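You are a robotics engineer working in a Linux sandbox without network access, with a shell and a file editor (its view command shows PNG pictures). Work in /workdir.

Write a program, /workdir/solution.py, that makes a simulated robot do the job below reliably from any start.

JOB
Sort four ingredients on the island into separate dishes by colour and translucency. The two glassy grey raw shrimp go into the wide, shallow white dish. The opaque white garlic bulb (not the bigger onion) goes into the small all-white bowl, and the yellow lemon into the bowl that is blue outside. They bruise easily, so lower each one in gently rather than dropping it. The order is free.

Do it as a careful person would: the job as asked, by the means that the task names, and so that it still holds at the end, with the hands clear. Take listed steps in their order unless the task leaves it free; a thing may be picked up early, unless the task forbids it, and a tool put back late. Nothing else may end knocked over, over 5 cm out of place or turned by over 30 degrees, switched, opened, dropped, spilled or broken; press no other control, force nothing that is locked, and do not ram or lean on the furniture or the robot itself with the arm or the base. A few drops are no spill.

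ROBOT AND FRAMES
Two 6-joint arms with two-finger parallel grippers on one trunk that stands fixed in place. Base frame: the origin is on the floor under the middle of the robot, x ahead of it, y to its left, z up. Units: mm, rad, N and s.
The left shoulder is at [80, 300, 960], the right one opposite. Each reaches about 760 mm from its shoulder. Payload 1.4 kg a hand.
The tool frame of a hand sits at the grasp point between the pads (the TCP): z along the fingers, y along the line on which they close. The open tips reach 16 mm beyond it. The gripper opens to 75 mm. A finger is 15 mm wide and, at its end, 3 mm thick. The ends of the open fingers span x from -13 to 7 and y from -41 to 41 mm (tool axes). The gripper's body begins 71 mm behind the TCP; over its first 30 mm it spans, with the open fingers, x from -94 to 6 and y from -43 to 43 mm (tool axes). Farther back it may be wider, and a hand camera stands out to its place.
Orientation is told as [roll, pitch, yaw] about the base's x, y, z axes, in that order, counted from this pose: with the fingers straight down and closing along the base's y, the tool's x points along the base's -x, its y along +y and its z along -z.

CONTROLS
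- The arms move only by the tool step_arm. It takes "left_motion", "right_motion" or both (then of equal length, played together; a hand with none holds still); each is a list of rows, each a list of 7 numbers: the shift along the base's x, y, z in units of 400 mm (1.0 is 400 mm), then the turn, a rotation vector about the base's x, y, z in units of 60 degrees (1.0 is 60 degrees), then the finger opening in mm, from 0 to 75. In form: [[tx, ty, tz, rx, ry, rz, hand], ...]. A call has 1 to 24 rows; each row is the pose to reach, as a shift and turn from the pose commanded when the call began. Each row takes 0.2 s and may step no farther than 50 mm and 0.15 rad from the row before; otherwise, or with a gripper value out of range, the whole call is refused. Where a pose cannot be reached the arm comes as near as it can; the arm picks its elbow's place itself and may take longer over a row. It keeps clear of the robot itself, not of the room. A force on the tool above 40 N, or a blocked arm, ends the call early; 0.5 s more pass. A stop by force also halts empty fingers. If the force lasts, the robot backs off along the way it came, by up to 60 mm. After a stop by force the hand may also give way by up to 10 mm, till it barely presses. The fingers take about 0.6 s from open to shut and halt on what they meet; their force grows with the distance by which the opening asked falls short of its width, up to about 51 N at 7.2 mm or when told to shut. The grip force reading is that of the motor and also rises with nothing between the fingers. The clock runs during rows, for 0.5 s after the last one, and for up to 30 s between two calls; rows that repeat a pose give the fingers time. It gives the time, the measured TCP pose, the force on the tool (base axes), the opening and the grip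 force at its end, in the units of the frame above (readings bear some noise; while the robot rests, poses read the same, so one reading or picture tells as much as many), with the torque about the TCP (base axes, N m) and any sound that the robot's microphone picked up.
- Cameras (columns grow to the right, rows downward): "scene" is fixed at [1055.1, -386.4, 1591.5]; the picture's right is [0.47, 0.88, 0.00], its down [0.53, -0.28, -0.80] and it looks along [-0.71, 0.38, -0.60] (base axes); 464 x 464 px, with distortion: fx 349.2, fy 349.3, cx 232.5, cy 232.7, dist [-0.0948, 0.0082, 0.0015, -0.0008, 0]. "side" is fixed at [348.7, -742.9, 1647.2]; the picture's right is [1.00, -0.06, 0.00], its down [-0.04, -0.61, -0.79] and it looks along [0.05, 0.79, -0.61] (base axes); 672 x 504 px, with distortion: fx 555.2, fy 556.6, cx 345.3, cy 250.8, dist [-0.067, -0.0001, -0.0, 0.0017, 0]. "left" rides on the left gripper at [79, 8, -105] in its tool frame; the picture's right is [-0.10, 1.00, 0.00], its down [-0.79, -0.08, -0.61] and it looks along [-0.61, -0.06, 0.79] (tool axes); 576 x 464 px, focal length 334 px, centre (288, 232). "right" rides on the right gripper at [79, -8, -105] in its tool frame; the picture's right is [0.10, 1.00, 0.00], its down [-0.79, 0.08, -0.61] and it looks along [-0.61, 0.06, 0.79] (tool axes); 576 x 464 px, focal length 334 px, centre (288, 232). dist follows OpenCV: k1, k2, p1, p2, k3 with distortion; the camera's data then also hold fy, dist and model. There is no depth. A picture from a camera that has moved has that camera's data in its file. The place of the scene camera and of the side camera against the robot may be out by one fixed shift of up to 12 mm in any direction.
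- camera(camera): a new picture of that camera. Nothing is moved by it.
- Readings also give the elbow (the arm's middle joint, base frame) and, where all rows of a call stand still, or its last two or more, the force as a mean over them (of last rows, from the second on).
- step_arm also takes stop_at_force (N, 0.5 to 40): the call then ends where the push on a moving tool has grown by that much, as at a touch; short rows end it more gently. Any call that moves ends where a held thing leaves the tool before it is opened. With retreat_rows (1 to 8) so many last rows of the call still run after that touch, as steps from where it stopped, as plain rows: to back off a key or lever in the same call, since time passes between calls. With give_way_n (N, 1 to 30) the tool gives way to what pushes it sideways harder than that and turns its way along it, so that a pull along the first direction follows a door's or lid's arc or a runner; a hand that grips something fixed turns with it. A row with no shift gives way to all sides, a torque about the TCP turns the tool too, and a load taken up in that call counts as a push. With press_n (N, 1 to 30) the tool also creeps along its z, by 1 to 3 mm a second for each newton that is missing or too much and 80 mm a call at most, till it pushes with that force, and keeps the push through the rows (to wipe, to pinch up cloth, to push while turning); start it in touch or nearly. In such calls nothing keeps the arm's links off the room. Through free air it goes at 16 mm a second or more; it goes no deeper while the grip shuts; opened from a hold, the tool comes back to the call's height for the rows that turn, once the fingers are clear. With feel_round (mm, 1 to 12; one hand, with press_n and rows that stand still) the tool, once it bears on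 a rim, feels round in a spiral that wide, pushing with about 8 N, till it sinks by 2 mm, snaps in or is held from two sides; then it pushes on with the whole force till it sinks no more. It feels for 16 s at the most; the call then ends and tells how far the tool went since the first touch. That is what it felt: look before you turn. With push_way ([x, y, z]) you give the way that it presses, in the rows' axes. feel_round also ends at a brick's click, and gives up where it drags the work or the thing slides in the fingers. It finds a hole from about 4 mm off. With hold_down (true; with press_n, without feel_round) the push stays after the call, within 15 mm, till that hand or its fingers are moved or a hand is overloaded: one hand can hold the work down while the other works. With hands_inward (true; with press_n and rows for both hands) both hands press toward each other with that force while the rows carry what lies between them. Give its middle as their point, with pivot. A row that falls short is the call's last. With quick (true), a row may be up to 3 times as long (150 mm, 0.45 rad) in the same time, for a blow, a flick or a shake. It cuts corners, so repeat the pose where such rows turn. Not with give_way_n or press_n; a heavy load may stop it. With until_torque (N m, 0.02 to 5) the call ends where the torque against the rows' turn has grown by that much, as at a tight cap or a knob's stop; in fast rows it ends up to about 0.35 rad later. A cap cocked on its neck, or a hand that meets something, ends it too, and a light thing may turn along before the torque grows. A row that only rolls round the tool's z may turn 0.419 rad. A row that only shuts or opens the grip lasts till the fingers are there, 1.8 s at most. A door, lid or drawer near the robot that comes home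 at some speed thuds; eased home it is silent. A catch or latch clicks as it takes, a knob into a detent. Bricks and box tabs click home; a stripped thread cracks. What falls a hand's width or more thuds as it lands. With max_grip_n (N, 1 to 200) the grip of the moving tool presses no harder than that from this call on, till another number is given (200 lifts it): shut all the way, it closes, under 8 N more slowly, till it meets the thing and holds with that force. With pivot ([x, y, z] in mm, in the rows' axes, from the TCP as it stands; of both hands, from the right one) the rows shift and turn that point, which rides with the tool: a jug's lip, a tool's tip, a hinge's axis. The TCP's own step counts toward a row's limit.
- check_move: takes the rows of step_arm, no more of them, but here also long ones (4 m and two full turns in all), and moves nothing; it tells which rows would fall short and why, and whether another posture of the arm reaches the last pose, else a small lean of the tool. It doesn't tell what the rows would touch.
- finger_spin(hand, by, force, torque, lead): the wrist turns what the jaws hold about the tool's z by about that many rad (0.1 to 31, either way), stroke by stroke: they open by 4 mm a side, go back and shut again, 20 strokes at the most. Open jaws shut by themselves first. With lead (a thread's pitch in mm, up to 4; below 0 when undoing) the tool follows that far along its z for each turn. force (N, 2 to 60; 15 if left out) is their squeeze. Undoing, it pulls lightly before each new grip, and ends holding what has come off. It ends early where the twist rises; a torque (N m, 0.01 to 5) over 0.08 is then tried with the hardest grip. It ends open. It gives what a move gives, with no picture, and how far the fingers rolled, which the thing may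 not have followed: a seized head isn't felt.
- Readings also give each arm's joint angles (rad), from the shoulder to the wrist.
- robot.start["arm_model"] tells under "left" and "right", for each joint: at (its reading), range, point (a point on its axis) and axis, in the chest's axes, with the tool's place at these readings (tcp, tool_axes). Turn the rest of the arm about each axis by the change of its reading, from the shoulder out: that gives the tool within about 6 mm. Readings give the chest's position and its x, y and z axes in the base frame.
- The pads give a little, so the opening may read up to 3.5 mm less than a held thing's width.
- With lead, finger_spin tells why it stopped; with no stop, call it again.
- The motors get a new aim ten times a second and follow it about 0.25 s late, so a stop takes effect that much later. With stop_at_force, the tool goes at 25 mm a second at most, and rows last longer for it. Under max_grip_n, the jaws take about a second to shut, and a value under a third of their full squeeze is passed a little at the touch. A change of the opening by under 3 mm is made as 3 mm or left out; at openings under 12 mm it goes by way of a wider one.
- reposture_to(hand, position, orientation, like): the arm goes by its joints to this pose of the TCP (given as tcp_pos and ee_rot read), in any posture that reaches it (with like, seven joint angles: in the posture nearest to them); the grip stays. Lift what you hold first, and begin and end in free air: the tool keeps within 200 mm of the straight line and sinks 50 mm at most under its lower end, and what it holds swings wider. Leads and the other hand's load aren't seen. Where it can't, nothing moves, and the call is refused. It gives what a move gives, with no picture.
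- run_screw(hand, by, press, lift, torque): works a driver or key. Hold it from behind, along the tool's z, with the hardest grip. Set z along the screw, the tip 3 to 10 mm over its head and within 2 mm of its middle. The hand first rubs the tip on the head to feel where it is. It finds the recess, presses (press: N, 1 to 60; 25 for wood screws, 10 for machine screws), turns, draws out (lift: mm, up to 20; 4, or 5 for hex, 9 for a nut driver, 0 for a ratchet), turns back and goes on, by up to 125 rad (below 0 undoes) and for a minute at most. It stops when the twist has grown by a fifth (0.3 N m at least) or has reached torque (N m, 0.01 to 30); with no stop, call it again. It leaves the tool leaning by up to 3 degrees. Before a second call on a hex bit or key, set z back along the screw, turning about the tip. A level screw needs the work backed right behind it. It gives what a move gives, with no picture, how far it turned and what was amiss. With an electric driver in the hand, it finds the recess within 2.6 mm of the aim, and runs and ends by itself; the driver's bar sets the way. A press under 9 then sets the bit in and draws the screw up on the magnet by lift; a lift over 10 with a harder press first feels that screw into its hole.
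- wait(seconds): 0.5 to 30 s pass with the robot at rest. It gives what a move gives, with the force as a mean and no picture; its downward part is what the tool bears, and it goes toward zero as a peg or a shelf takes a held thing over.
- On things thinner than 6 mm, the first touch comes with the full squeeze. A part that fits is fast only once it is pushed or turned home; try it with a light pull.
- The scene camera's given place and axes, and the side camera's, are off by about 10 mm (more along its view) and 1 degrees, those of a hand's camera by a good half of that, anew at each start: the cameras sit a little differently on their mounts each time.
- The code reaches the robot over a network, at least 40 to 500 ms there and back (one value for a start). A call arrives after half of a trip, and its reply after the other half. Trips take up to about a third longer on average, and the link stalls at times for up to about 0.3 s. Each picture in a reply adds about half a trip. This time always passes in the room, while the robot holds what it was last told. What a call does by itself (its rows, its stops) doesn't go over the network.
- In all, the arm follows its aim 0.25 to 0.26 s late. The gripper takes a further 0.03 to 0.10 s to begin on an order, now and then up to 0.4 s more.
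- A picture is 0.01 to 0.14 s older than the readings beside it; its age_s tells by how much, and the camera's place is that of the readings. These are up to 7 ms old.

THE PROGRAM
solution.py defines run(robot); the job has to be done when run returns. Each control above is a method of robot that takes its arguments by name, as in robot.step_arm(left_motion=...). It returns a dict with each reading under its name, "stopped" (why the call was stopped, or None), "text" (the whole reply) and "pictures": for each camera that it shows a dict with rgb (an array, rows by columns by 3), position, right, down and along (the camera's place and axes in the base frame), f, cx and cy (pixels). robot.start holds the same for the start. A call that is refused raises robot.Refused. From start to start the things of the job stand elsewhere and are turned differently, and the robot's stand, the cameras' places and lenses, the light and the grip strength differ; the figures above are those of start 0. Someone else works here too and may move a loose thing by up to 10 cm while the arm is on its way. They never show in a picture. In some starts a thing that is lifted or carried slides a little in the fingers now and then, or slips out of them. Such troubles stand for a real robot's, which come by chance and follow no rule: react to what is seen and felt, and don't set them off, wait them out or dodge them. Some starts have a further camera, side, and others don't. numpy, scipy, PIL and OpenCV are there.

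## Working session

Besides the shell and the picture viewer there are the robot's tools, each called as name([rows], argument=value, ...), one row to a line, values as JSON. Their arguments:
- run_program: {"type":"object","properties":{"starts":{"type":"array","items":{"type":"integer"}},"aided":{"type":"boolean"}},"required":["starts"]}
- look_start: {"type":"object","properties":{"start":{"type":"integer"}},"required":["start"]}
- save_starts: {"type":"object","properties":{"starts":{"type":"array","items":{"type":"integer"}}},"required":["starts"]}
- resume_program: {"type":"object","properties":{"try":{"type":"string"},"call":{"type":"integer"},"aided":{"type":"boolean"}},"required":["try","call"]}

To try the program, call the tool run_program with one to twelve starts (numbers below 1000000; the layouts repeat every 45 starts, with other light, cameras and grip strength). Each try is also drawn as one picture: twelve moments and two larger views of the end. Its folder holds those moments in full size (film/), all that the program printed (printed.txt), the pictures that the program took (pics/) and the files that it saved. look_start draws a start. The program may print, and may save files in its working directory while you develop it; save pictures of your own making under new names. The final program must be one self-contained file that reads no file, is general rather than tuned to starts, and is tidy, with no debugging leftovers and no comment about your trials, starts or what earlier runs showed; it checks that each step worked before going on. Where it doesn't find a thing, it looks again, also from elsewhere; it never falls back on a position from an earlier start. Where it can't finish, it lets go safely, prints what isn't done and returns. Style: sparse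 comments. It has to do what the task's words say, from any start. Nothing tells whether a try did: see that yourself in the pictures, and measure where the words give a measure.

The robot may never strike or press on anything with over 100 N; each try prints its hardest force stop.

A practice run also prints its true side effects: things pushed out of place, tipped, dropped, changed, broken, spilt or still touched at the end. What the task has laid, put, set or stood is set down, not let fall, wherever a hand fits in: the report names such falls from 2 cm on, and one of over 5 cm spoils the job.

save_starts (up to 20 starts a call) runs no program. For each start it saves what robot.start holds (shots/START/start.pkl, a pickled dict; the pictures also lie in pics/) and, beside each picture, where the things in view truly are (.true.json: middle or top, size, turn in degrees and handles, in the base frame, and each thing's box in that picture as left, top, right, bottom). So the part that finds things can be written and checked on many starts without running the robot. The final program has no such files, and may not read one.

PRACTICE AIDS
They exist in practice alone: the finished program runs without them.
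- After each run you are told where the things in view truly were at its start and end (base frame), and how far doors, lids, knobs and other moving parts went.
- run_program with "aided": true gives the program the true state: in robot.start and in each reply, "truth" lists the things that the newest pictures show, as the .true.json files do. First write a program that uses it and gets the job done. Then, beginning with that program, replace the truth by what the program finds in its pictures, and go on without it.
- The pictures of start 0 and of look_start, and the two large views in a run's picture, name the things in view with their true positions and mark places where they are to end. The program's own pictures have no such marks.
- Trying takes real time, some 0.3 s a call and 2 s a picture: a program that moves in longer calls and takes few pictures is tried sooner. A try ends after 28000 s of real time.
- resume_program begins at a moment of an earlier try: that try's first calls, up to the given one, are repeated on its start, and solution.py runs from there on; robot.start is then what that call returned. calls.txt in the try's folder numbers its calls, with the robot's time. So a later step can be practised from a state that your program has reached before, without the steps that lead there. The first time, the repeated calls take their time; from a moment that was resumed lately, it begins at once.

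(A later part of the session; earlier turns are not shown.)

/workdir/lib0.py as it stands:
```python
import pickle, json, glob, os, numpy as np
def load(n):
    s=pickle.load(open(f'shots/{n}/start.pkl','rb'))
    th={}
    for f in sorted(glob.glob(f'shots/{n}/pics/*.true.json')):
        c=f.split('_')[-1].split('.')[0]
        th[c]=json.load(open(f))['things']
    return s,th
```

```bash
cd /workdir; mkdir -p view; cat > mont.py <<'E'
from lib0 import *
import cv2, sys
def mont(ims, cols, name, labels=None):
    h=max(i.shape[0] for i in ims); w=max(i.shape[1] for i in ims)
    rows=(len(ims)+cols-1)//cols
    M=np.zeros((rows*h,cols*w,3),np.uint8)
    for k,i in enumerate(ims):
        if i.ndim==2: i=np.dstack([i]*3)
        i=np.ascontiguousarray(i).copy()
        if labels: cv2.putText(i,str(labels[k]),(4,16),0,0.55,(255,255,0),2)
        M[k//cols*h:k//cols*h+i.shape[0],k%cols*w:k%cols*w+i.shape[1]]=i
    cv2.imwrite(name,M[...,::-1])
E
python3 -c "
from mont import *
for b in range(0,36,12):
    ns=range(b,b+12)
    mont([load(n)[0]['pictures']['scene']['rgb'] for n in ns],4,f'view/scene{b}.png',list(ns))
for n in range(40):
    s,th=load(n); print(n,list(s['pictures']), s['pictures']['side']['position'] if 'side' in s['pictures'] else None, s['pictures']['side']['f'], s['pictures']['side']['rgb'].shape, s['left_tcp_pos'], s['right_tcp_pos'], s['left_ee_rot'], s['right_ee_rot'])
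"
```

```text
0 ['scene', 'right', 'left', 'side'] [ 348.7 -742.9 1647.2] 555.2 (504, 672, 3) [306.5, 299.4, 1032.4] [237.5, -461.6, 1033.6] [0.005, -0.004, -0.012] [0.0, -0.003, -0.009]
1 ['scene', 'right', 'left', 'side'] [ 786.7 -612.8 1740.1] 516.3 (504, 672, 3) [304.7, 298.1, 1033.0] [238.2, -461.3, 1034.3] [-0.003, 0.002, -0.009] [0.0, -0.009, -0.002]
2 ['scene', 'right', 'left', 'side'] [ 650.3  514.2 1824.6] 490.9 (504, 672, 3) [303.7, 298.5, 1032.8] [238.0, -461.8, 1034.3] [-0.003, 0.009, -0.011] [-0.002, -0.007, -0.004]
3 ['scene', 'right', 'left', 'side'] [1209.8 -523.8 1908.4] 648.6 (504, 672, 3) [306.2, 300.4, 1033.3] [237.7, -460.9, 1033.7] [-0.005, -0.005, 0.0] [0.003, -0.004, -0.005]
4 ['scene', 'right', 'left', 'side'] [ 996.5  450.2 1832.9] 460.4 (504, 672, 3) [298.1, 244.3, 1033.6] [239.6, -461.0, 1034.3] [-0.005, 0.0, 0.0] [0.002, -0.016, -0.003]
5 ['scene', 'right', 'left', 'side'] [ 875.  1009.9 2024.5] 648.6 (504, 672, 3) [311.1, 302.0, 1032.8] [237.0, -462.6, 1034.3] [0.007, -0.026, 0.0] [-0.007, -0.002, -0.005]
6 ['scene', 'right', 'left', 'side'] [1366.5 -235.2 1924.9] 648.6 (504, 672, 3) [301.7, 244.4, 885.6] [306.4, -302.4, 884.4] [-0.002, -0.014, 0.001] [-0.007, -0.003, 0.0]
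7 ['scene', 'right', 'left', 'side'] [1096.  -176.5 1655.3] 545.3 (504, 672, 3) [304.6, 300.7, 885.3] [303.5, -298.1, 884.5] [-0.005, 0.004, 0.0] [0.006, 0.009, 0.011]
8 ['scene', 'right', 'left', 'side'] [1191.2 -766.8 1946.6] 648.6 (504, 672, 3) [305.5, 300.3, 1032.6] [237.2, -462.4, 1034.5] [0.007, 0.0, -0.01] [-0.009, 0.0, -0.003]
9 ['scene', 'right', 'left', 'side'] [1125.9 -241.  1686.9] 532.1 (504, 672, 3) [307.9, 297.8, 885.5] [303.2, -302.1, 884.2] [-0.006, -0.01, -0.011] [-0.005, 0.01, 0.002]
10 ['scene', 'right', 'left', 'side'] [1045.   287.6 1845.4] 559.9 (504, 672, 3) [303.0, 302.5, 888.7] [306.7, -299.3, 884.3] [0.007, 0.009, 0.0] [0.005, -0.004, 0.004]
11 ['scene', 'right', 'left', 'side'] [1004.8 -581.4 1589.6] 479.5 (504, 672, 3) [306.2, 300.2, 885.5] [306.3, -302.3, 884.3] [0.007, -0.004, -0.009] [-0.005, -0.004, 0.002]
12 ['scene', 'right', 'left', 'side'] [ 242.6 -755.8 2123.6] 648.6 (504, 672, 3) [306.1, 302.1, 1033.1] [237.2, -463.3, 1035.0] [0.007, -0.004, 0.0] [-0.012, -0.002, -0.003]
13 ['scene', 'right', 'left', 'side'] [1150.7  127.6 1646.7] 578.3 (504, 672, 3) [305.8, 301.4, 885.2] [306.5, -298.7, 884.8] [0.005, -0.002, -0.004] [0.007, -0.005, 0.007]
14 ['scene', 'right', 'left', 'side'] [1004.  -453.6 1678.1] 526.1 (504, 672, 3) [303.2, 298.4, 890.4] [306.9, -302.8, 884.4] [-0.005, 0.007, -0.009] [-0.007, -0.005, -0.002]
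15 ['scene', 'right', 'left', 'side'] [1013.   280.7 1840.2] 530.7 (504, 672, 3) [296.4, 247.2, 893.2] [305.5, -302.1, 884.3] [0.011, 0.01, -0.002] [-0.007, 0.0, 0.002]
16 ['scene', 'right', 'left', 'side'] [1132.4  287.9 2159.6] 648.6 (504, 672, 3) [309.5, 300.1, 886.3] [330.5, -533.6, 886.7] [0.007, -0.017, -0.007] [-0.012, -0.007, -0.003]
17 ['scene', 'right', 'left', 'side'] [1573.3 -152.  1852.3] 648.6 (504, 672, 3) [306.1, 301.3, 1033.3] [238.3, -461.2, 1034.1] [0.008, -0.004, -0.003] [0.002, -0.009, 0.002]
18 ['scene', 'right', 'left', 'side'] [1070.   -83.3 1808.4] 585.7 (504, 672, 3) [292.7, 378.4, 885.0] [308.1, -300.8, 884.5] [0.009, -0.003, -0.009] [0.003, -0.012, 0.0]
19 ['scene', 'right', 'left', 'side'] [1392.1  332.6 2064.6] 648.6 (504, 672, 3) [304.8, 302.5, 888.0] [277.8, -452.6, 884.0] [0.007, 0.002, 0.002] [-0.007, -0.002, -0.004]
20 ['scene', 'right', 'left', 'side'] [  514.2 -1070.4  1877.1] 643.3 (504, 672, 3) [305.4, 300.1, 1033.1] [237.1, -463.4, 1034.6] [0.005, -0.002, -0.009] [-0.01, -0.002, -0.003]
21 ['scene', 'right', 'left', 'side'] [1005.2  279.5 1694.7] 495.0 (504, 672, 3) [302.9, 297.4, 1031.0] [238.5, -461.5, 1034.4] [-0.01, 0.019, -0.01] [0.0, -0.009, -0.005]
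22 ['scene', 'right', 'left', 'side'] [ 836.3  540.6 1593. ] 518.1 (504, 672, 3) [305.2, 300.5, 1033.4] [237.1, -461.8, 1034.5] [0.009, -0.002, -0.009] [-0.002, -0.003, -0.007]
23 ['scene', 'right', 'left', 'side'] [ 989.9 -194.5 1823.5] 496.4 (504, 672, 3) [307.2, 300.5, 884.9] [306.8, -302.6, 884.2] [-0.005, -0.007, 0.0] [-0.005, -0.005, -0.002]
24 ['scene', 'right', 'left', 'side'] [ 427.2 -979.5 1563.7] 576.5 (504, 672, 3) [293.2, 378.1, 885.2] [260.8, -590.1, 886.6] [0.007, -0.004, -0.01] [-0.012, -0.002, -0.003]
25 ['scene', 'right', 'left', 'side'] [1138.4 -202.3 1668.7] 530.1 (504, 672, 3) [306.4, 300.0, 884.3] [302.4, -299.4, 884.5] [0.007, -0.004, -0.009] [0.007, 0.014, 0.003]
26 ['scene', 'right', 'left', 'side'] [ 496.3  586.2 1683.1] 462.1 (504, 672, 3) [304.8, 300.6, 1032.8] [237.4, -463.0, 1034.5] [0.007, 0.005, -0.009] [-0.009, -0.002, -0.004]
27 ['scene', 'right', 'left', 'side'] [1179.2 -191.8 2095.8] 648.6 (504, 672, 3) [306.2, 300.0, 1033.7] [238.6, -465.0, 1034.9] [0.007, -0.005, -0.011] [-0.019, -0.007, 0.0]
28 ['scene', 'right', 'left', 'side'] [1531.9 -321.  1998.5] 648.6 (504, 672, 3) [307.5, 297.9, 885.6] [272.5, -460.9, 885.5] [-0.005, -0.01, -0.009] [-0.014, -0.004, -0.003]
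29 ['scene', 'right', 'left', 'side'] [ 704.7  592.1 1781.3] 527.3 (504, 672, 3) [300.8, 243.4, 885.5] [306.7, -302.4, 884.5] [-0.011, -0.009, 0.002] [-0.005, -0.005, 0.0]
30 ['scene', 'right', 'left', 'side'] [ 167.1  689.5 1687.2] 504.5 (504, 672, 3) [305.5, 299.8, 884.2] [281.3, -445.9, 884.6] [0.005, 0.0, -0.007] [0.0, 0.0, -0.005]
31 ['scene', 'right', 'left', 'side'] [ 430.8 -891.6 1591.4] 571.5 (504, 672, 3) [308.7, 300.2, 885.7] [329.6, -534.1, 886.8] [0.007, -0.014, -0.011] [-0.014, -0.004, -0.004]
32 ['scene', 'right', 'left', 'side'] [ 899.6 -391.4 1799.9] 462.3 (504, 672, 3) [305.4, 300.2, 1032.9] [238.5, -461.4, 1034.1] [0.007, 0.0, -0.009] [0.0, -0.009, 0.0]
33 ['scene', 'right', 'left', 'side'] [1055.5 -494.7 1517.4] 508.5 (504, 672, 3) [306.0, 301.8, 884.4] [307.4, -302.3, 884.7] [0.001, -0.001, 0.002] [-0.005, -0.007, 0.0]
34 ['scene', 'right', 'left', 'side'] [1018.3  -90.  1875.3] 575.1 (504, 672, 3) [298.4, 247.0, 1033.2] [237.0, -463.1, 1034.4] [0.009, 0.0, 0.002] [-0.009, -0.002, -0.005]
35 ['scene', 'right', 'left', 'side'] [ 587.2 -881.4 1622.3] 493.4 (504, 672, 3) [305.3, 299.7, 1032.8] [217.4, -524.0, 1032.0] [0.005, 0.0, -0.01] [-0.024, -0.011, -0.002]
36 ['scene', 'right', 'left', 'side'] [ 753.5  557.3 2094.9] 648.6 (504, 672, 3) [306.1, 299.6, 1032.6] [237.9, -462.0, 1034.3] [0.003, -0.002, -0.011] [-0.002, -0.009, -0.003]
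37 ['scene', 'right', 'left', 'side'] [1059.1 -468.8 1566.2] 491.2 (504, 672, 3) [396.6, 299.7, 885.1] [398.3, -297.7, 884.4] [0.007, 0.002, -0.01] [0.005, -0.005, 0.009]
38 ['scene', 'right', 'left', 'side'] [1045.3 -575.6 1557.8] 493.8 (504, 672, 3) [308.2, 297.5, 885.6] [306.8, -300.1, 884.7] [-0.007, -0.014, -0.01] [0.007, -0.005, 0.0]
39 ['scene', 'right', 'left', 'side'] [ 908.9  382.5 1726.5] 498.1 (504, 672, 3) [306.4, 300.6, 1033.0] [238.0, -461.5, 1034.3] [-0.005, -0.003, 0.0] [0.0, -0.008, -0.004]
```

View /workdir/view/scene0.png

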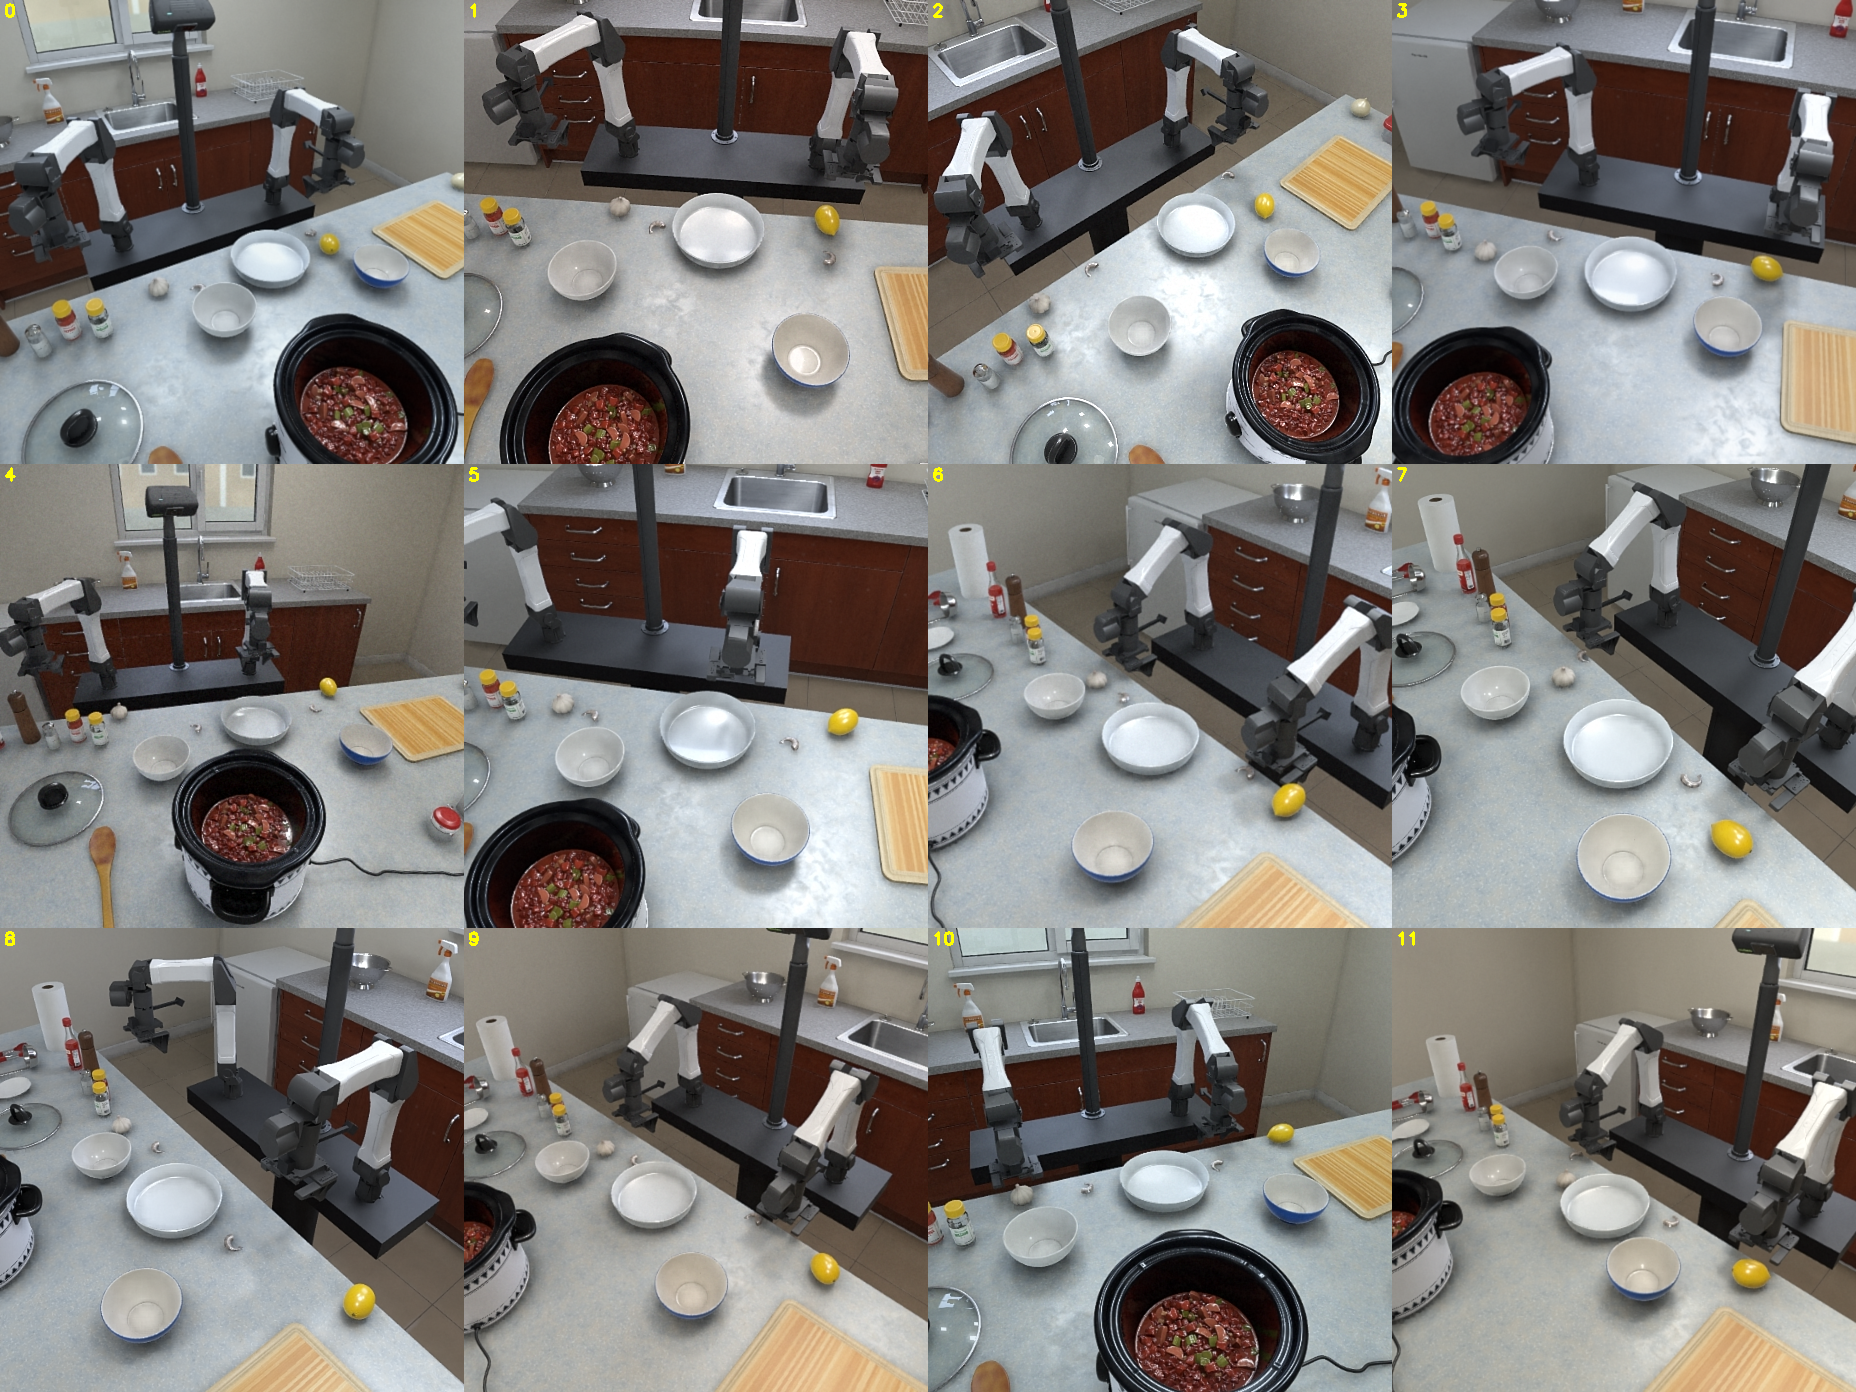

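View /workdir/view/scene12.png

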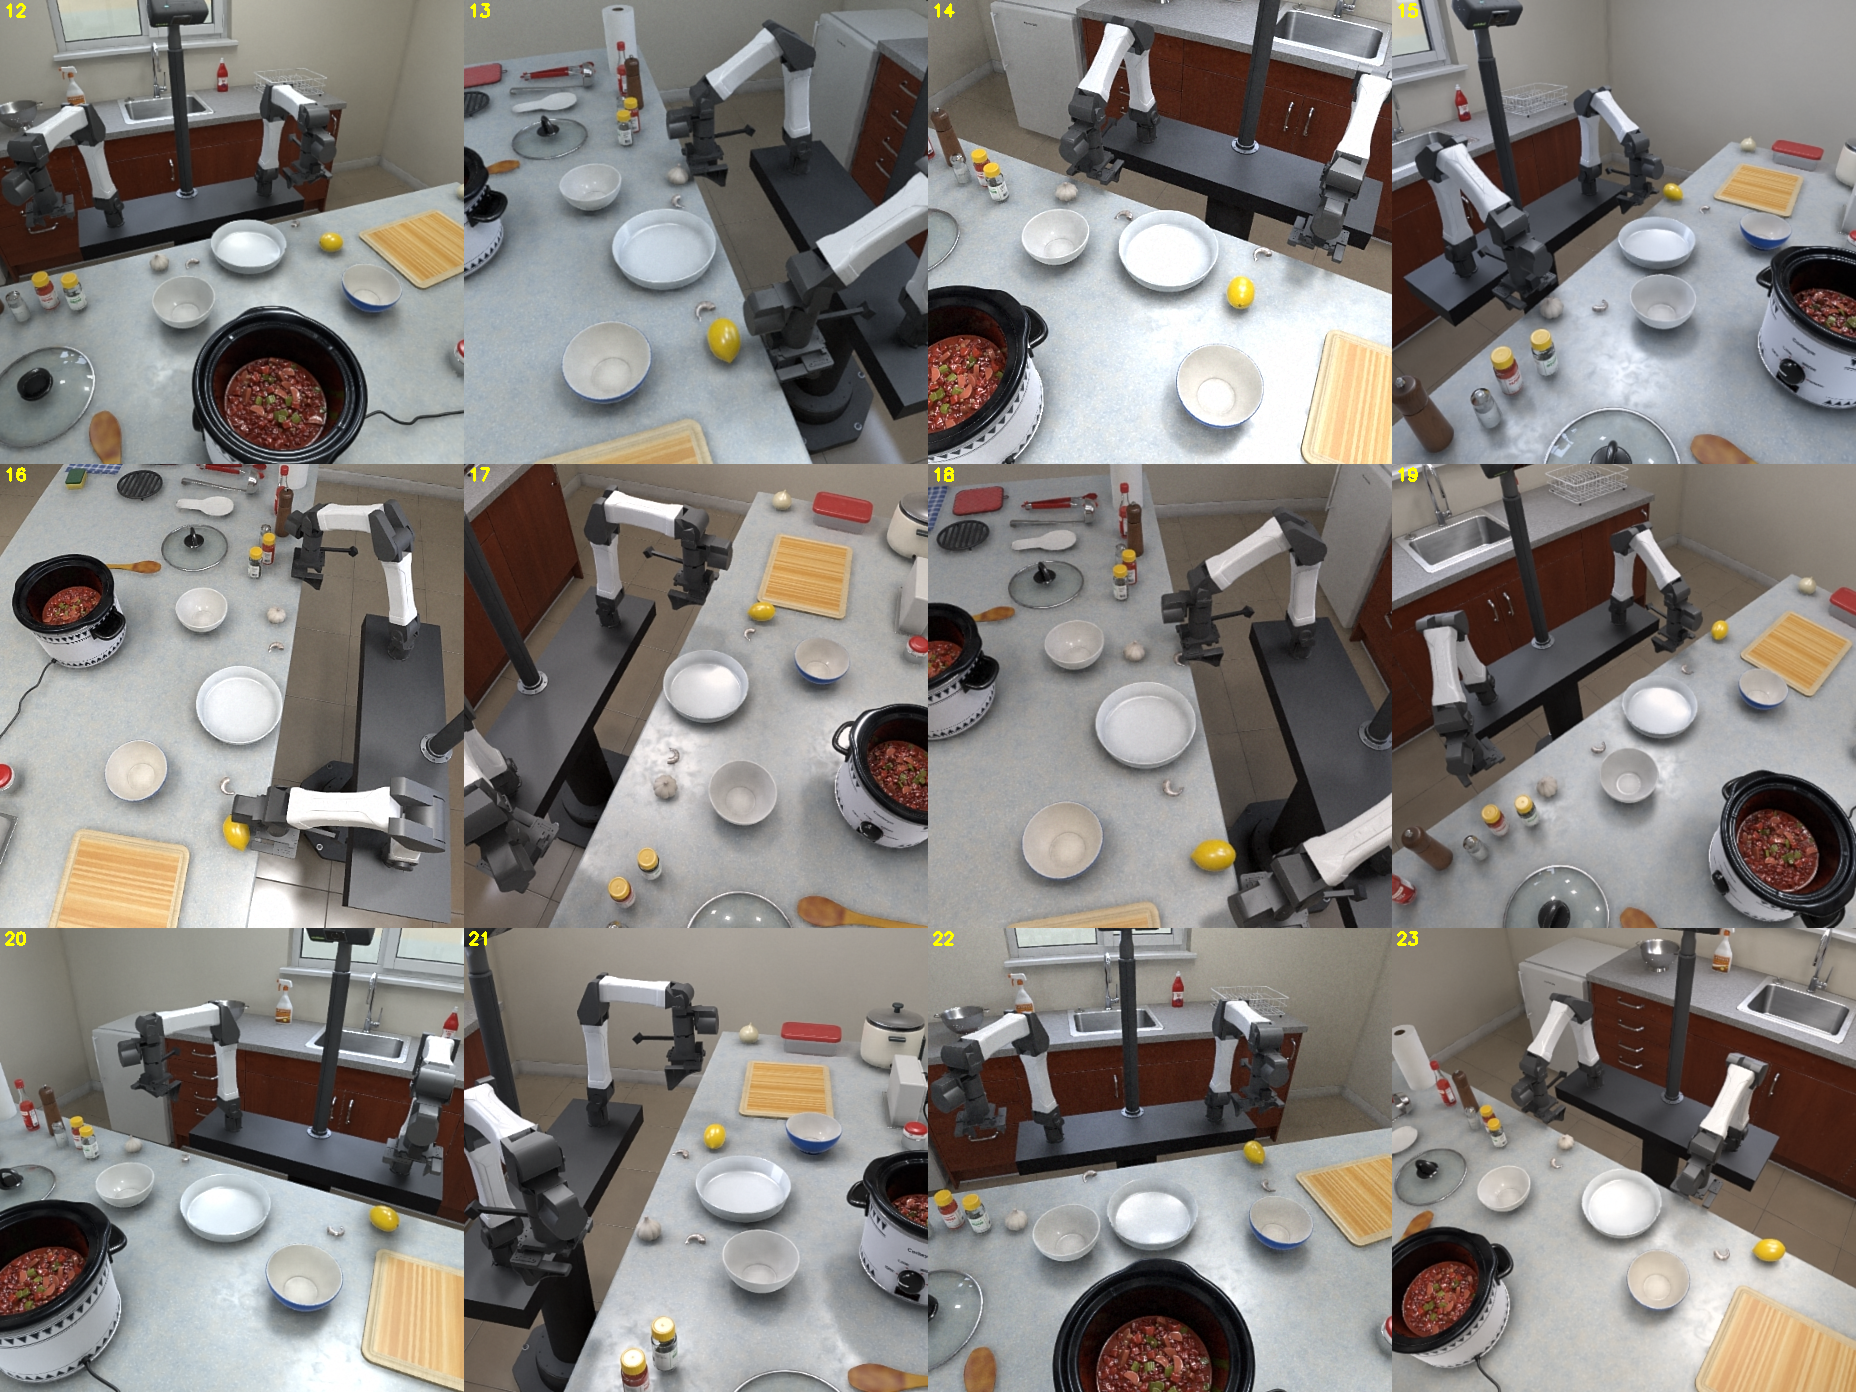

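save_starts(starts=[40,41,42,43,44,45,46,47,48,49,50,51,52,53,54,55,56,57,58,59])

```text
shots/40: start.pkl, pics/000_scene.true.json, pics/000_right.true.json, pics/000_left.true.json, pics/000_side.true.json
shots/41: start.pkl, pics/000_scene.true.json, pics/000_right.true.json, pics/000_left.true.json, pics/000_side.true.json
shots/42: start.pkl, pics/000_scene.true.json, pics/000_right.true.json, pics/000_left.true.json, pics/000_side.true.json
shots/43: start.pkl, pics/000_scene.true.json, pics/000_right.true.json, pics/000_left.true.json, pics/000_side.true.json
shots/44: start.pkl, pics/000_scene.true.json, pics/000_right.true.json, pics/000_left.true.json, pics/000_side.true.json
shots/45: start.pkl, pics/000_scene.true.json, pics/000_right.true.json, pics/000_left.true.json, pics/000_side.true.json
shots/46: start.pkl, pics/000_scene.true.json, pics/000_right.true.json, pics/000_left.true.json, pics/000_side.true.json
shots/47: start.pkl, pics/000_scene.true.json, pics/000_right.true.json, pics/000_left.true.json, pics/000_side.true.json
shots/48: start.pkl, pics/000_scene.true.json, pics/000_right.true.json, pics/000_left.true.json, pics/000_side.true.json
shots/49: start.pkl, pics/000_scene.true.json, pics/000_right.true.json, pics/000_left.true.json, pics/000_side.true.json
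shots/50: start.pkl, pics/000_scene.true.json, pics/000_right.true.json, pics/000_left.true.json, pics/000_side.true.json
start 51: the simulator could not run this start; take another
shots/52: start.pkl, pics/000_scene.true.json, pics/000_right.true.json, pics/000_left.true.json, pics/000_side.true.json
shots/53: start.pkl, pics/000_scene.true.json, pics/000_right.true.json, pics/000_left.true.json, pics/000_side.true.json
shots/54: start.pkl, pics/000_scene.true.json, pics/000_right.true.json, pics/000_left.true.json, pics/000_side.true.json
shots/55: start.pkl, pics/000_scene.true.json, pics/000_right.true.json, pics/000_left.true.json, pics/000_side.true.json
shots/56: start.pkl, pics/000_scene.true.json, pics/000_right.true.json, pics/000_left.true.json, pics/000_side.true.json
shots/57: start.pkl, pics/000_scene.true.json, pics/000_right.true.json, pics/000_left.true.json, pics/000_side.true.json
shots/58: start.pkl, pics/000_scene.true.json, pics/000_right.true.json, pics/000_left.true.json, pics/000_side.true.json
shots/59: start.pkl, pics/000_scene.true.json, pics/000_right.true.json, pics/000_left.true.json, pics/000_side.true.json
```

```bash
cd /workdir; cat > plan.py <<'E'
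from mont import *
import os
def things(n):
    s,th=load(n)
    out={}
    for c in th:
        for t in th[c]:
            out[(t['name'],tuple(t['centre']))]=t
    return s,list(out.values())
ims=[];lab=[]
rows=[]
for n in range(45):
    s,T=things(n)
    im=np.full((260,520,3),255,np.uint8)
    P=lambda x,y:(int(260-y*0.3),int(260-(x-150)*0.3))
    for t in T:
        x,y,z=t['centre']; sz=t['size']
        col={'lemon':(220,200,0),'garlic bulb':(200,0,200),'peeled shrimp':(255,0,0),'cereal bowl':(0,0,255),'shrimp dish':(0,150,0)}.get(t['name'],(100,100,100))
        if 'board' in t['name']:
            cv2.polylines(im,[np.int32([P(*p) for p in cv2.boxPoints(((x,y),(sz[0],sz[1]),t['yaw']))])],True,col)
        else:
            cv2.ellipse(im,P(x,y),(int(sz[0]*.15),int(sz[1]*.15)),-90-t['yaw'],0,360,col,1)
    for h in ('left','right'):
        p=s[h+'_tcp_pos']; cv2.drawMarker(im,P(p[0],p[1]),(0,0,0) if p[2]>950 else (255,120,0),0,8)
    cv2.circle(im,P(160,300),3,(0,0,0),-1);cv2.circle(im,P(160,-300),3,(0,0,0),-1)
    cv2.putText(im,str(n),(4,16),0,0.6,(0,0,0),2)
    cv2.rectangle(im,(0,0),(519,259),(0,0,0))
    ims.append(im)
    g=lambda nm:sorted([t['centre'][:2] for t in T if t['name']==nm],key=lambda p:p[1])
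    print(n,'G',g('garlic bulb'),'S',g('peeled shrimp'),'L',g('lemon'),'D',g('shrimp dish'),'B',g('cereal bowl'),'or',g('oregano jar'), 'on',[t['centre'] for t in T if 'onion' in t['name']])
mont(ims[:24],4,'view/plan0.png');mont(ims[24:],4,'view/plan1.png')
E
python3 plan.py; python3 -c "
from mont import *
names={}
for n in range(60):
    if n==51: continue
    s,th=load(n)
    for c in th:
        for t in th[c]: names[t['name']]=(t['size'],t['foot_top_z'])
for k,v in names.items(): print(k,v)
for n in (0,45,1,46,2,47):
    s,th=load(n); print(n,s['pictures']['scene']['position'],s['pictures']['side']['position'],[t['centre'] for t in th['scene'][:6]])
"
```

```text
0 G [[369.0, -267.0]] S [[413.0, -172.0], [361.0, 250.0]] L [[450.0, 244.0]] D [[420.0, 50.0]] B [[550.0, -160.0], [615.0, 278.0]] or [[440.0, -430.0]] on []
1 G [[365.0, -258.0]] S [[416.0, -156.0], [473.0, 275.0]] L [[372.0, 277.0]] D [[429.0, 2.0]] B [[597.0, -286.0], [742.0, 196.0]] or [[490.0, -480.0]] on []
2 G [[378.0, -429.0]] S [[371.0, -268.0], [359.0, 282.0]] L [[540.0, 253.0]] D [[456.0, 46.0]] B [[611.0, -279.0], [709.0, 156.0]] or [[490.0, -480.0]] on []
3 G [[494.0, -432.0]] S [[382.0, -283.0], [410.0, 159.0]] L [[362.0, 274.0]] D [[470.0, -50.0]] B [[561.0, -282.0], [585.0, 200.0]] or [[490.0, -530.0]] on []
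4 G [[362.0, -233.0]] S [[476.0, 11.0], [460.0, 429.0]] L [[369.0, 523.0]] D [[502.0, 201.0]] B [[645.0, -100.0], [707.0, 465.0]] or [[490.0, -280.0]] on []
5 G [[393.0, -123.0]] S [[407.0, -47.0], [407.0, 447.0]] L [[341.0, 565.0]] D [[420.0, 250.0]] B [[570.0, 19.0], [676.0, 415.0]] or [[440.0, -230.0]] on []
6 G [[477.0, -280.0]] S [[458.0, -189.0], [414.0, 207.0]] L [[428.0, 334.0]] D [[520.0, 0.0]] B [[620.0, -250.0], [782.0, 212.0]] or [[540.0, -480.0]] on []
7 G [[493.0, -202.0]] S [[403.0, -250.0], [452.0, 205.0]] L [[498.0, 343.0]] D [[520.0, 50.0]] B [[662.0, -209.0], [678.0, 269.0]] or [[540.0, -430.0]] on []
8 G [[482.0, -272.0]] S [[445.0, -132.0], [480.0, 255.0]] L [[374.0, 529.0]] D [[519.0, 81.0]] B [[597.0, -140.0], [723.0, 304.0]] or [[490.0, -380.0]] on []
9 G [[506.0, -254.0]] S [[474.0, -150.0], [410.0, 240.0]] L [[436.0, 454.0]] D [[540.0, 4.0]] B [[647.0, -256.0], [684.0, 276.0]] or [[540.0, -430.0]] on []
10 G [[441.0, -294.0]] S [[451.0, -134.0], [484.0, 221.0]] L [[432.0, 469.0]] D [[520.0, 50.0]] B [[639.0, -269.0], [725.0, 291.0]] or [[540.0, -430.0]] on []
11 G [[523.0, -211.0]] S [[416.0, -310.0], [426.0, 97.0]] L [[450.0, 334.0]] D [[520.0, -50.0]] B [[665.0, -321.0], [620.0, 179.0]] or [[540.0, -530.0]] on []
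12 G [[413.0, -199.0]] S [[437.0, -113.0], [367.0, 271.0]] L [[521.0, 311.0]] D [[445.0, 65.0]] B [[617.0, -176.0], [741.0, 277.0]] or [[490.0, -430.0]] on []
13 G [[433.0, -263.0]] S [[453.0, -170.0], [477.0, 167.0]] L [[461.0, 259.0]] D [[520.0, 0.0]] B [[657.0, -227.0], [670.0, 269.0]] or [[540.0, -480.0]] on []
14 G [[454.0, -326.0]] S [[454.0, -156.0], [414.0, 190.0]] L [[553.0, 186.0]] D [[520.0, 0.0]] B [[622.0, -230.0], [780.0, 224.0]] or [[540.0, -480.0]] on []
15 G [[438.0, -308.0]] S [[527.0, -228.0], [549.0, 333.0]] L [[421.0, 350.0]] D [[520.0, 50.0]] B [[664.0, -177.0], [778.0, 246.0]] or [[540.0, -430.0]] on []
16 G [[448.0, -315.0]] S [[435.0, -205.0], [491.0, 224.0]] L [[444.0, 329.0]] D [[500.0, 10.0]] B [[662.0, -261.0], [702.0, 240.0]] or [[540.0, -480.0]] on []
17 G [[451.0, -197.0]] S [[437.0, -110.0], [506.0, 339.0]] L [[521.0, 419.0]] D [[451.0, 100.0]] B [[626.0, -171.0], [725.0, 263.0]] or [[490.0, -380.0]] on []
18 G [[526.0, -289.0]] S [[411.0, -255.0], [481.0, 107.0]] L [[427.0, 264.0]] D [[520.0, -50.0]] B [[673.0, -295.0], [701.0, 213.0]] or [[540.0, -530.0]] on []
19 G [[501.0, -350.0]] S [[498.0, -168.0], [464.0, 241.0]] L [[426.0, 466.0]] D [[520.0, 50.0]] B [[637.0, -186.0], [703.0, 313.0]] or [[540.0, -430.0]] on []
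20 G [[402.0, -485.0]] S [[371.0, -313.0], [478.0, 180.0]] L [[406.0, 274.0]] D [[535.0, -93.0]] B [[599.0, -350.0], [679.0, 151.0]] or [[490.0, -580.0]] on []
21 G [[373.0, -220.0]] S [[475.0, -218.0], [373.0, 100.0]] L [[450.0, 163.0]] D [[556.0, -44.0]] B [[626.0, -304.0], [710.0, 200.0]] or [[490.0, -530.0]] on []
22 G [[496.0, -395.0]] S [[359.0, -204.0], [519.0, 279.0]] L [[394.0, 297.0]] D [[555.0, -60.0]] B [[596.0, -267.0], [683.0, 217.0]] or [[490.0, -480.0]] on []
23 G [[422.0, -142.0]] S [[504.0, -113.0], [493.0, 459.0]] L [[427.0, 555.0]] D [[520.0, 150.0]] B [[684.0, -144.0], [669.0, 359.0]] or [[540.0, -330.0]] on []
24 G [[430.0, -457.0]] S [[495.0, -381.0], [563.0, 81.0]] L [[417.0, 209.0]] D [[552.0, -136.0]] B [[664.0, -430.0], [684.0, 81.0]] or [[540.0, -630.0]] on []
25 G [[427.0, -228.0]] S [[521.0, -293.0], [544.0, 172.0]] L [[443.0, 325.0]] D [[520.0, 0.0]] B [[666.0, -270.0], [632.0, 286.0]] or [[540.0, -480.0]] on []
26 G [[505.0, -466.0]] S [[490.0, -287.0], [370.0, 197.0]] L [[389.0, 278.0]] D [[470.0, -100.0]] B [[646.0, -343.0], [617.0, 104.0]] or [[490.0, -580.0]] on []
27 G [[442.0, -448.0]] S [[387.0, -270.0], [469.0, 53.0]] L [[401.0, 225.0]] D [[470.0, -100.0]] B [[607.0, -338.0], [675.0, 125.0]] or [[490.0, -580.0]] on []
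28 G [[522.0, -352.0]] S [[498.0, -110.0], [520.0, 246.0]] L [[470.0, 484.0]] D [[520.0, 50.0]] B [[672.0, -232.0], [775.0, 227.0]] or [[540.0, -430.0]] on []
29 G [[459.0, -220.0]] S [[407.0, -305.0], [453.0, 156.0]] L [[430.0, 381.0]] D [[520.0, 0.0]] B [[661.0, -317.0], [758.0, 156.0]] or [[540.0, -480.0]] on []
30 G [[420.0, -314.0]] S [[422.0, -135.0], [465.0, 354.0]] L [[460.0, 423.0]] D [[520.0, 50.0]] B [[613.0, -160.0], [659.0, 275.0]] or [[540.0, -430.0]] on []
31 G [[498.0, -363.0]] S [[479.0, -239.0], [484.0, 249.0]] L [[497.0, 405.0]] D [[538.0, -5.0]] B [[709.0, -259.0], [709.0, 241.0]] or [[590.0, -480.0]] on []
32 G [[410.0, -415.0]] S [[376.0, -226.0], [381.0, 96.0]] L [[405.0, 262.0]] D [[561.0, -78.0]] B [[615.0, -319.0], [703.0, 187.0]] or [[490.0, -530.0]] on []
33 G [[456.0, -254.0]] S [[469.0, -175.0], [490.0, 216.0]] L [[506.0, 338.0]] D [[520.0, 50.0]] B [[626.0, -236.0], [693.0, 302.0]] or [[540.0, -430.0]] on []
34 G [[358.0, -166.0]] S [[460.0, -62.0], [588.0, 289.0]] L [[483.0, 403.0]] D [[441.0, 106.0]] B [[594.0, -157.0], [738.0, 342.0]] or [[490.0, -380.0]] on []
35 G [[390.0, -544.0]] S [[393.0, -321.0], [578.0, 123.0]] L [[429.0, 181.0]] D [[470.0, -100.0]] B [[562.0, -329.0], [711.0, 98.0]] or [[490.0, -580.0]] on []
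36 G [[436.0, -325.0]] S [[453.0, -200.0], [435.0, 120.0]] L [[424.0, 235.0]] D [[470.0, -50.0]] B [[605.0, -291.0], [602.0, 221.0]] or [[490.0, -530.0]] on []
37 G [[526.0, -156.0]] S [[535.0, -261.0], [525.0, 274.0]] L [[549.0, 415.0]] D [[644.0, 40.0]] B [[716.0, -185.0], [724.0, 309.0]] or [[640.0, -430.0]] on []
38 G [[510.0, -322.0]] S [[472.0, -170.0], [496.0, 206.0]] L [[484.0, 296.0]] D [[570.0, 0.0]] B [[717.0, -253.0], [721.0, 208.0]] or [[590.0, -480.0]] on []
39 G [[405.0, -290.0]] S [[583.0, -183.0], [407.0, 155.0]] L [[473.0, 287.0]] D [[497.0, -2.0]] B [[552.0, -323.0], [649.0, 272.0]] or [[490.0, -480.0]] on []
40 G [[390.0, -228.0]] S [[437.0, -101.0], [496.0, 299.0]] L [[399.0, 505.0]] D [[499.0, 105.0]] B [[611.0, -157.0], [705.0, 343.0]] or [[490.0, -380.0]] on []
41 G [[497.0, -519.0]] S [[507.0, -376.0], [591.0, 83.0]] L [[449.0, 209.0]] D [[498.0, -128.0]] B [[661.0, -456.0], [745.0, 53.0]] or [[540.0, -630.0]] on []
42 G [[515.0, -234.0]] S [[589.0, -117.0], [407.0, 299.0]] L [[459.0, 461.0]] D [[520.0, 50.0]] B [[667.0, -247.0], [643.0, 273.0]] or [[540.0, -430.0]] on []
43 G [[450.0, -238.0]] S [[486.0, -81.0], [465.0, 387.0]] L [[445.0, 545.0]] D [[506.0, 151.0]] B [[662.0, -135.0], [739.0, 330.0]] or [[540.0, -330.0]] on []
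44 G [[526.0, -335.0]] S [[460.0, -264.0], [475.0, 217.0]] L [[497.0, 328.0]] D [[570.0, 0.0]] B [[659.0, -298.0], [711.0, 248.0]] or [[590.0, -480.0]] on []
garlic bulb ([56.0, 56.0, 51.0], [910.0, 961.0])
cereal bowl ([150.0, 148.0, 68.0], [910.0, 978.0])
lemon ([84.0, 58.0, 57.0], [910.0, 967.0])
peeled shrimp ([46.0, 31.0, 13.0], [907.0, 924.0])
shrimp dish ([224.0, 224.0, 43.0], [910.0, 953.0])
lid ([28.0, 28.0, 18.0], [1078.0, 1096.0])
paprika jar ([43.0, 43.0, 100.0], [910.0, 1010.0])
oregano jar ([43.0, 43.0, 100.0], [910.0, 1010.0])
salt shaker ([42.0, 42.0, 88.0], [910.0, 998.0])
pepper mill ([56.0, 56.0, 180.0], [910.0, 1090.0])
bamboo chopping board ([380.0, 280.0, 11.0], [910.0, 921.0])
glass lid ([230.0, 230.0, 78.0], [910.0, 988.0])
hot sauce bottle ([46.0, 46.0, 183.0], [910.0, 1093.0])
kitchen roll ([112.0, 112.0, 230.0], [910.0, 1140.0])
0 [1055.1 -386.4 1591.5] [ 348.7 -742.9 1647.2] [[369.0, -267.0, 936.0], [550.0, -160.0, 944.0], [450.0, 244.0, 938.0], [615.0, 278.0, 944.0], [413.0, -172.0, 916.0], [420.0, 50.0, 932.0]]
45 [ 980.    -9.  1768.3] [ 451.6 -708.  1690.1] [[369.0, -267.0, 936.0], [550.0, -160.0, 944.0], [450.0, 244.0, 938.0], [615.0, 278.0, 944.0], [413.0, -172.0, 916.0], [420.0, 50.0, 932.0]]
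1 [1100.1    7.3 1740. ] [ 786.7 -612.8 1740.1] [[365.0, -258.0, 936.0], [597.0, -286.0, 944.0], [372.0, 277.0, 938.0], [742.0, 196.0, 944.0], [416.0, -156.0, 916.0], [429.0, 2.0, 932.0]]
46 [1119.   125.3 1694. ] [ 412.3 -747.9 1676.1] [[365.0, -258.0, 936.0], [597.0, -286.0, 944.0], [372.0, 277.0, 938.0], [742.0, 196.0, 944.0], [416.0, -156.0, 916.0], [429.0, 2.0, 932.0]]
2 [ 936.6 -481.8 1824.5] [ 650.3  514.2 1824.6] [[378.0, -429.0, 936.0], [611.0, -279.0, 944.0], [540.0, 253.0, 938.0], [709.0, 156.0, 944.0], [371.0, -268.0, 916.0], [456.0, 46.0, 932.0]]
47 [ 850.6 -539.8 1841.2] [ 748.8  472.2 1825.1] [[378.0, -429.0, 936.0], [611.0, -279.0, 944.0], [540.0, 253.0, 938.0], [709.0, 156.0, 944.0], [371.0, -268.0, 916.0], [456.0, 46.0, 932.0]]
```

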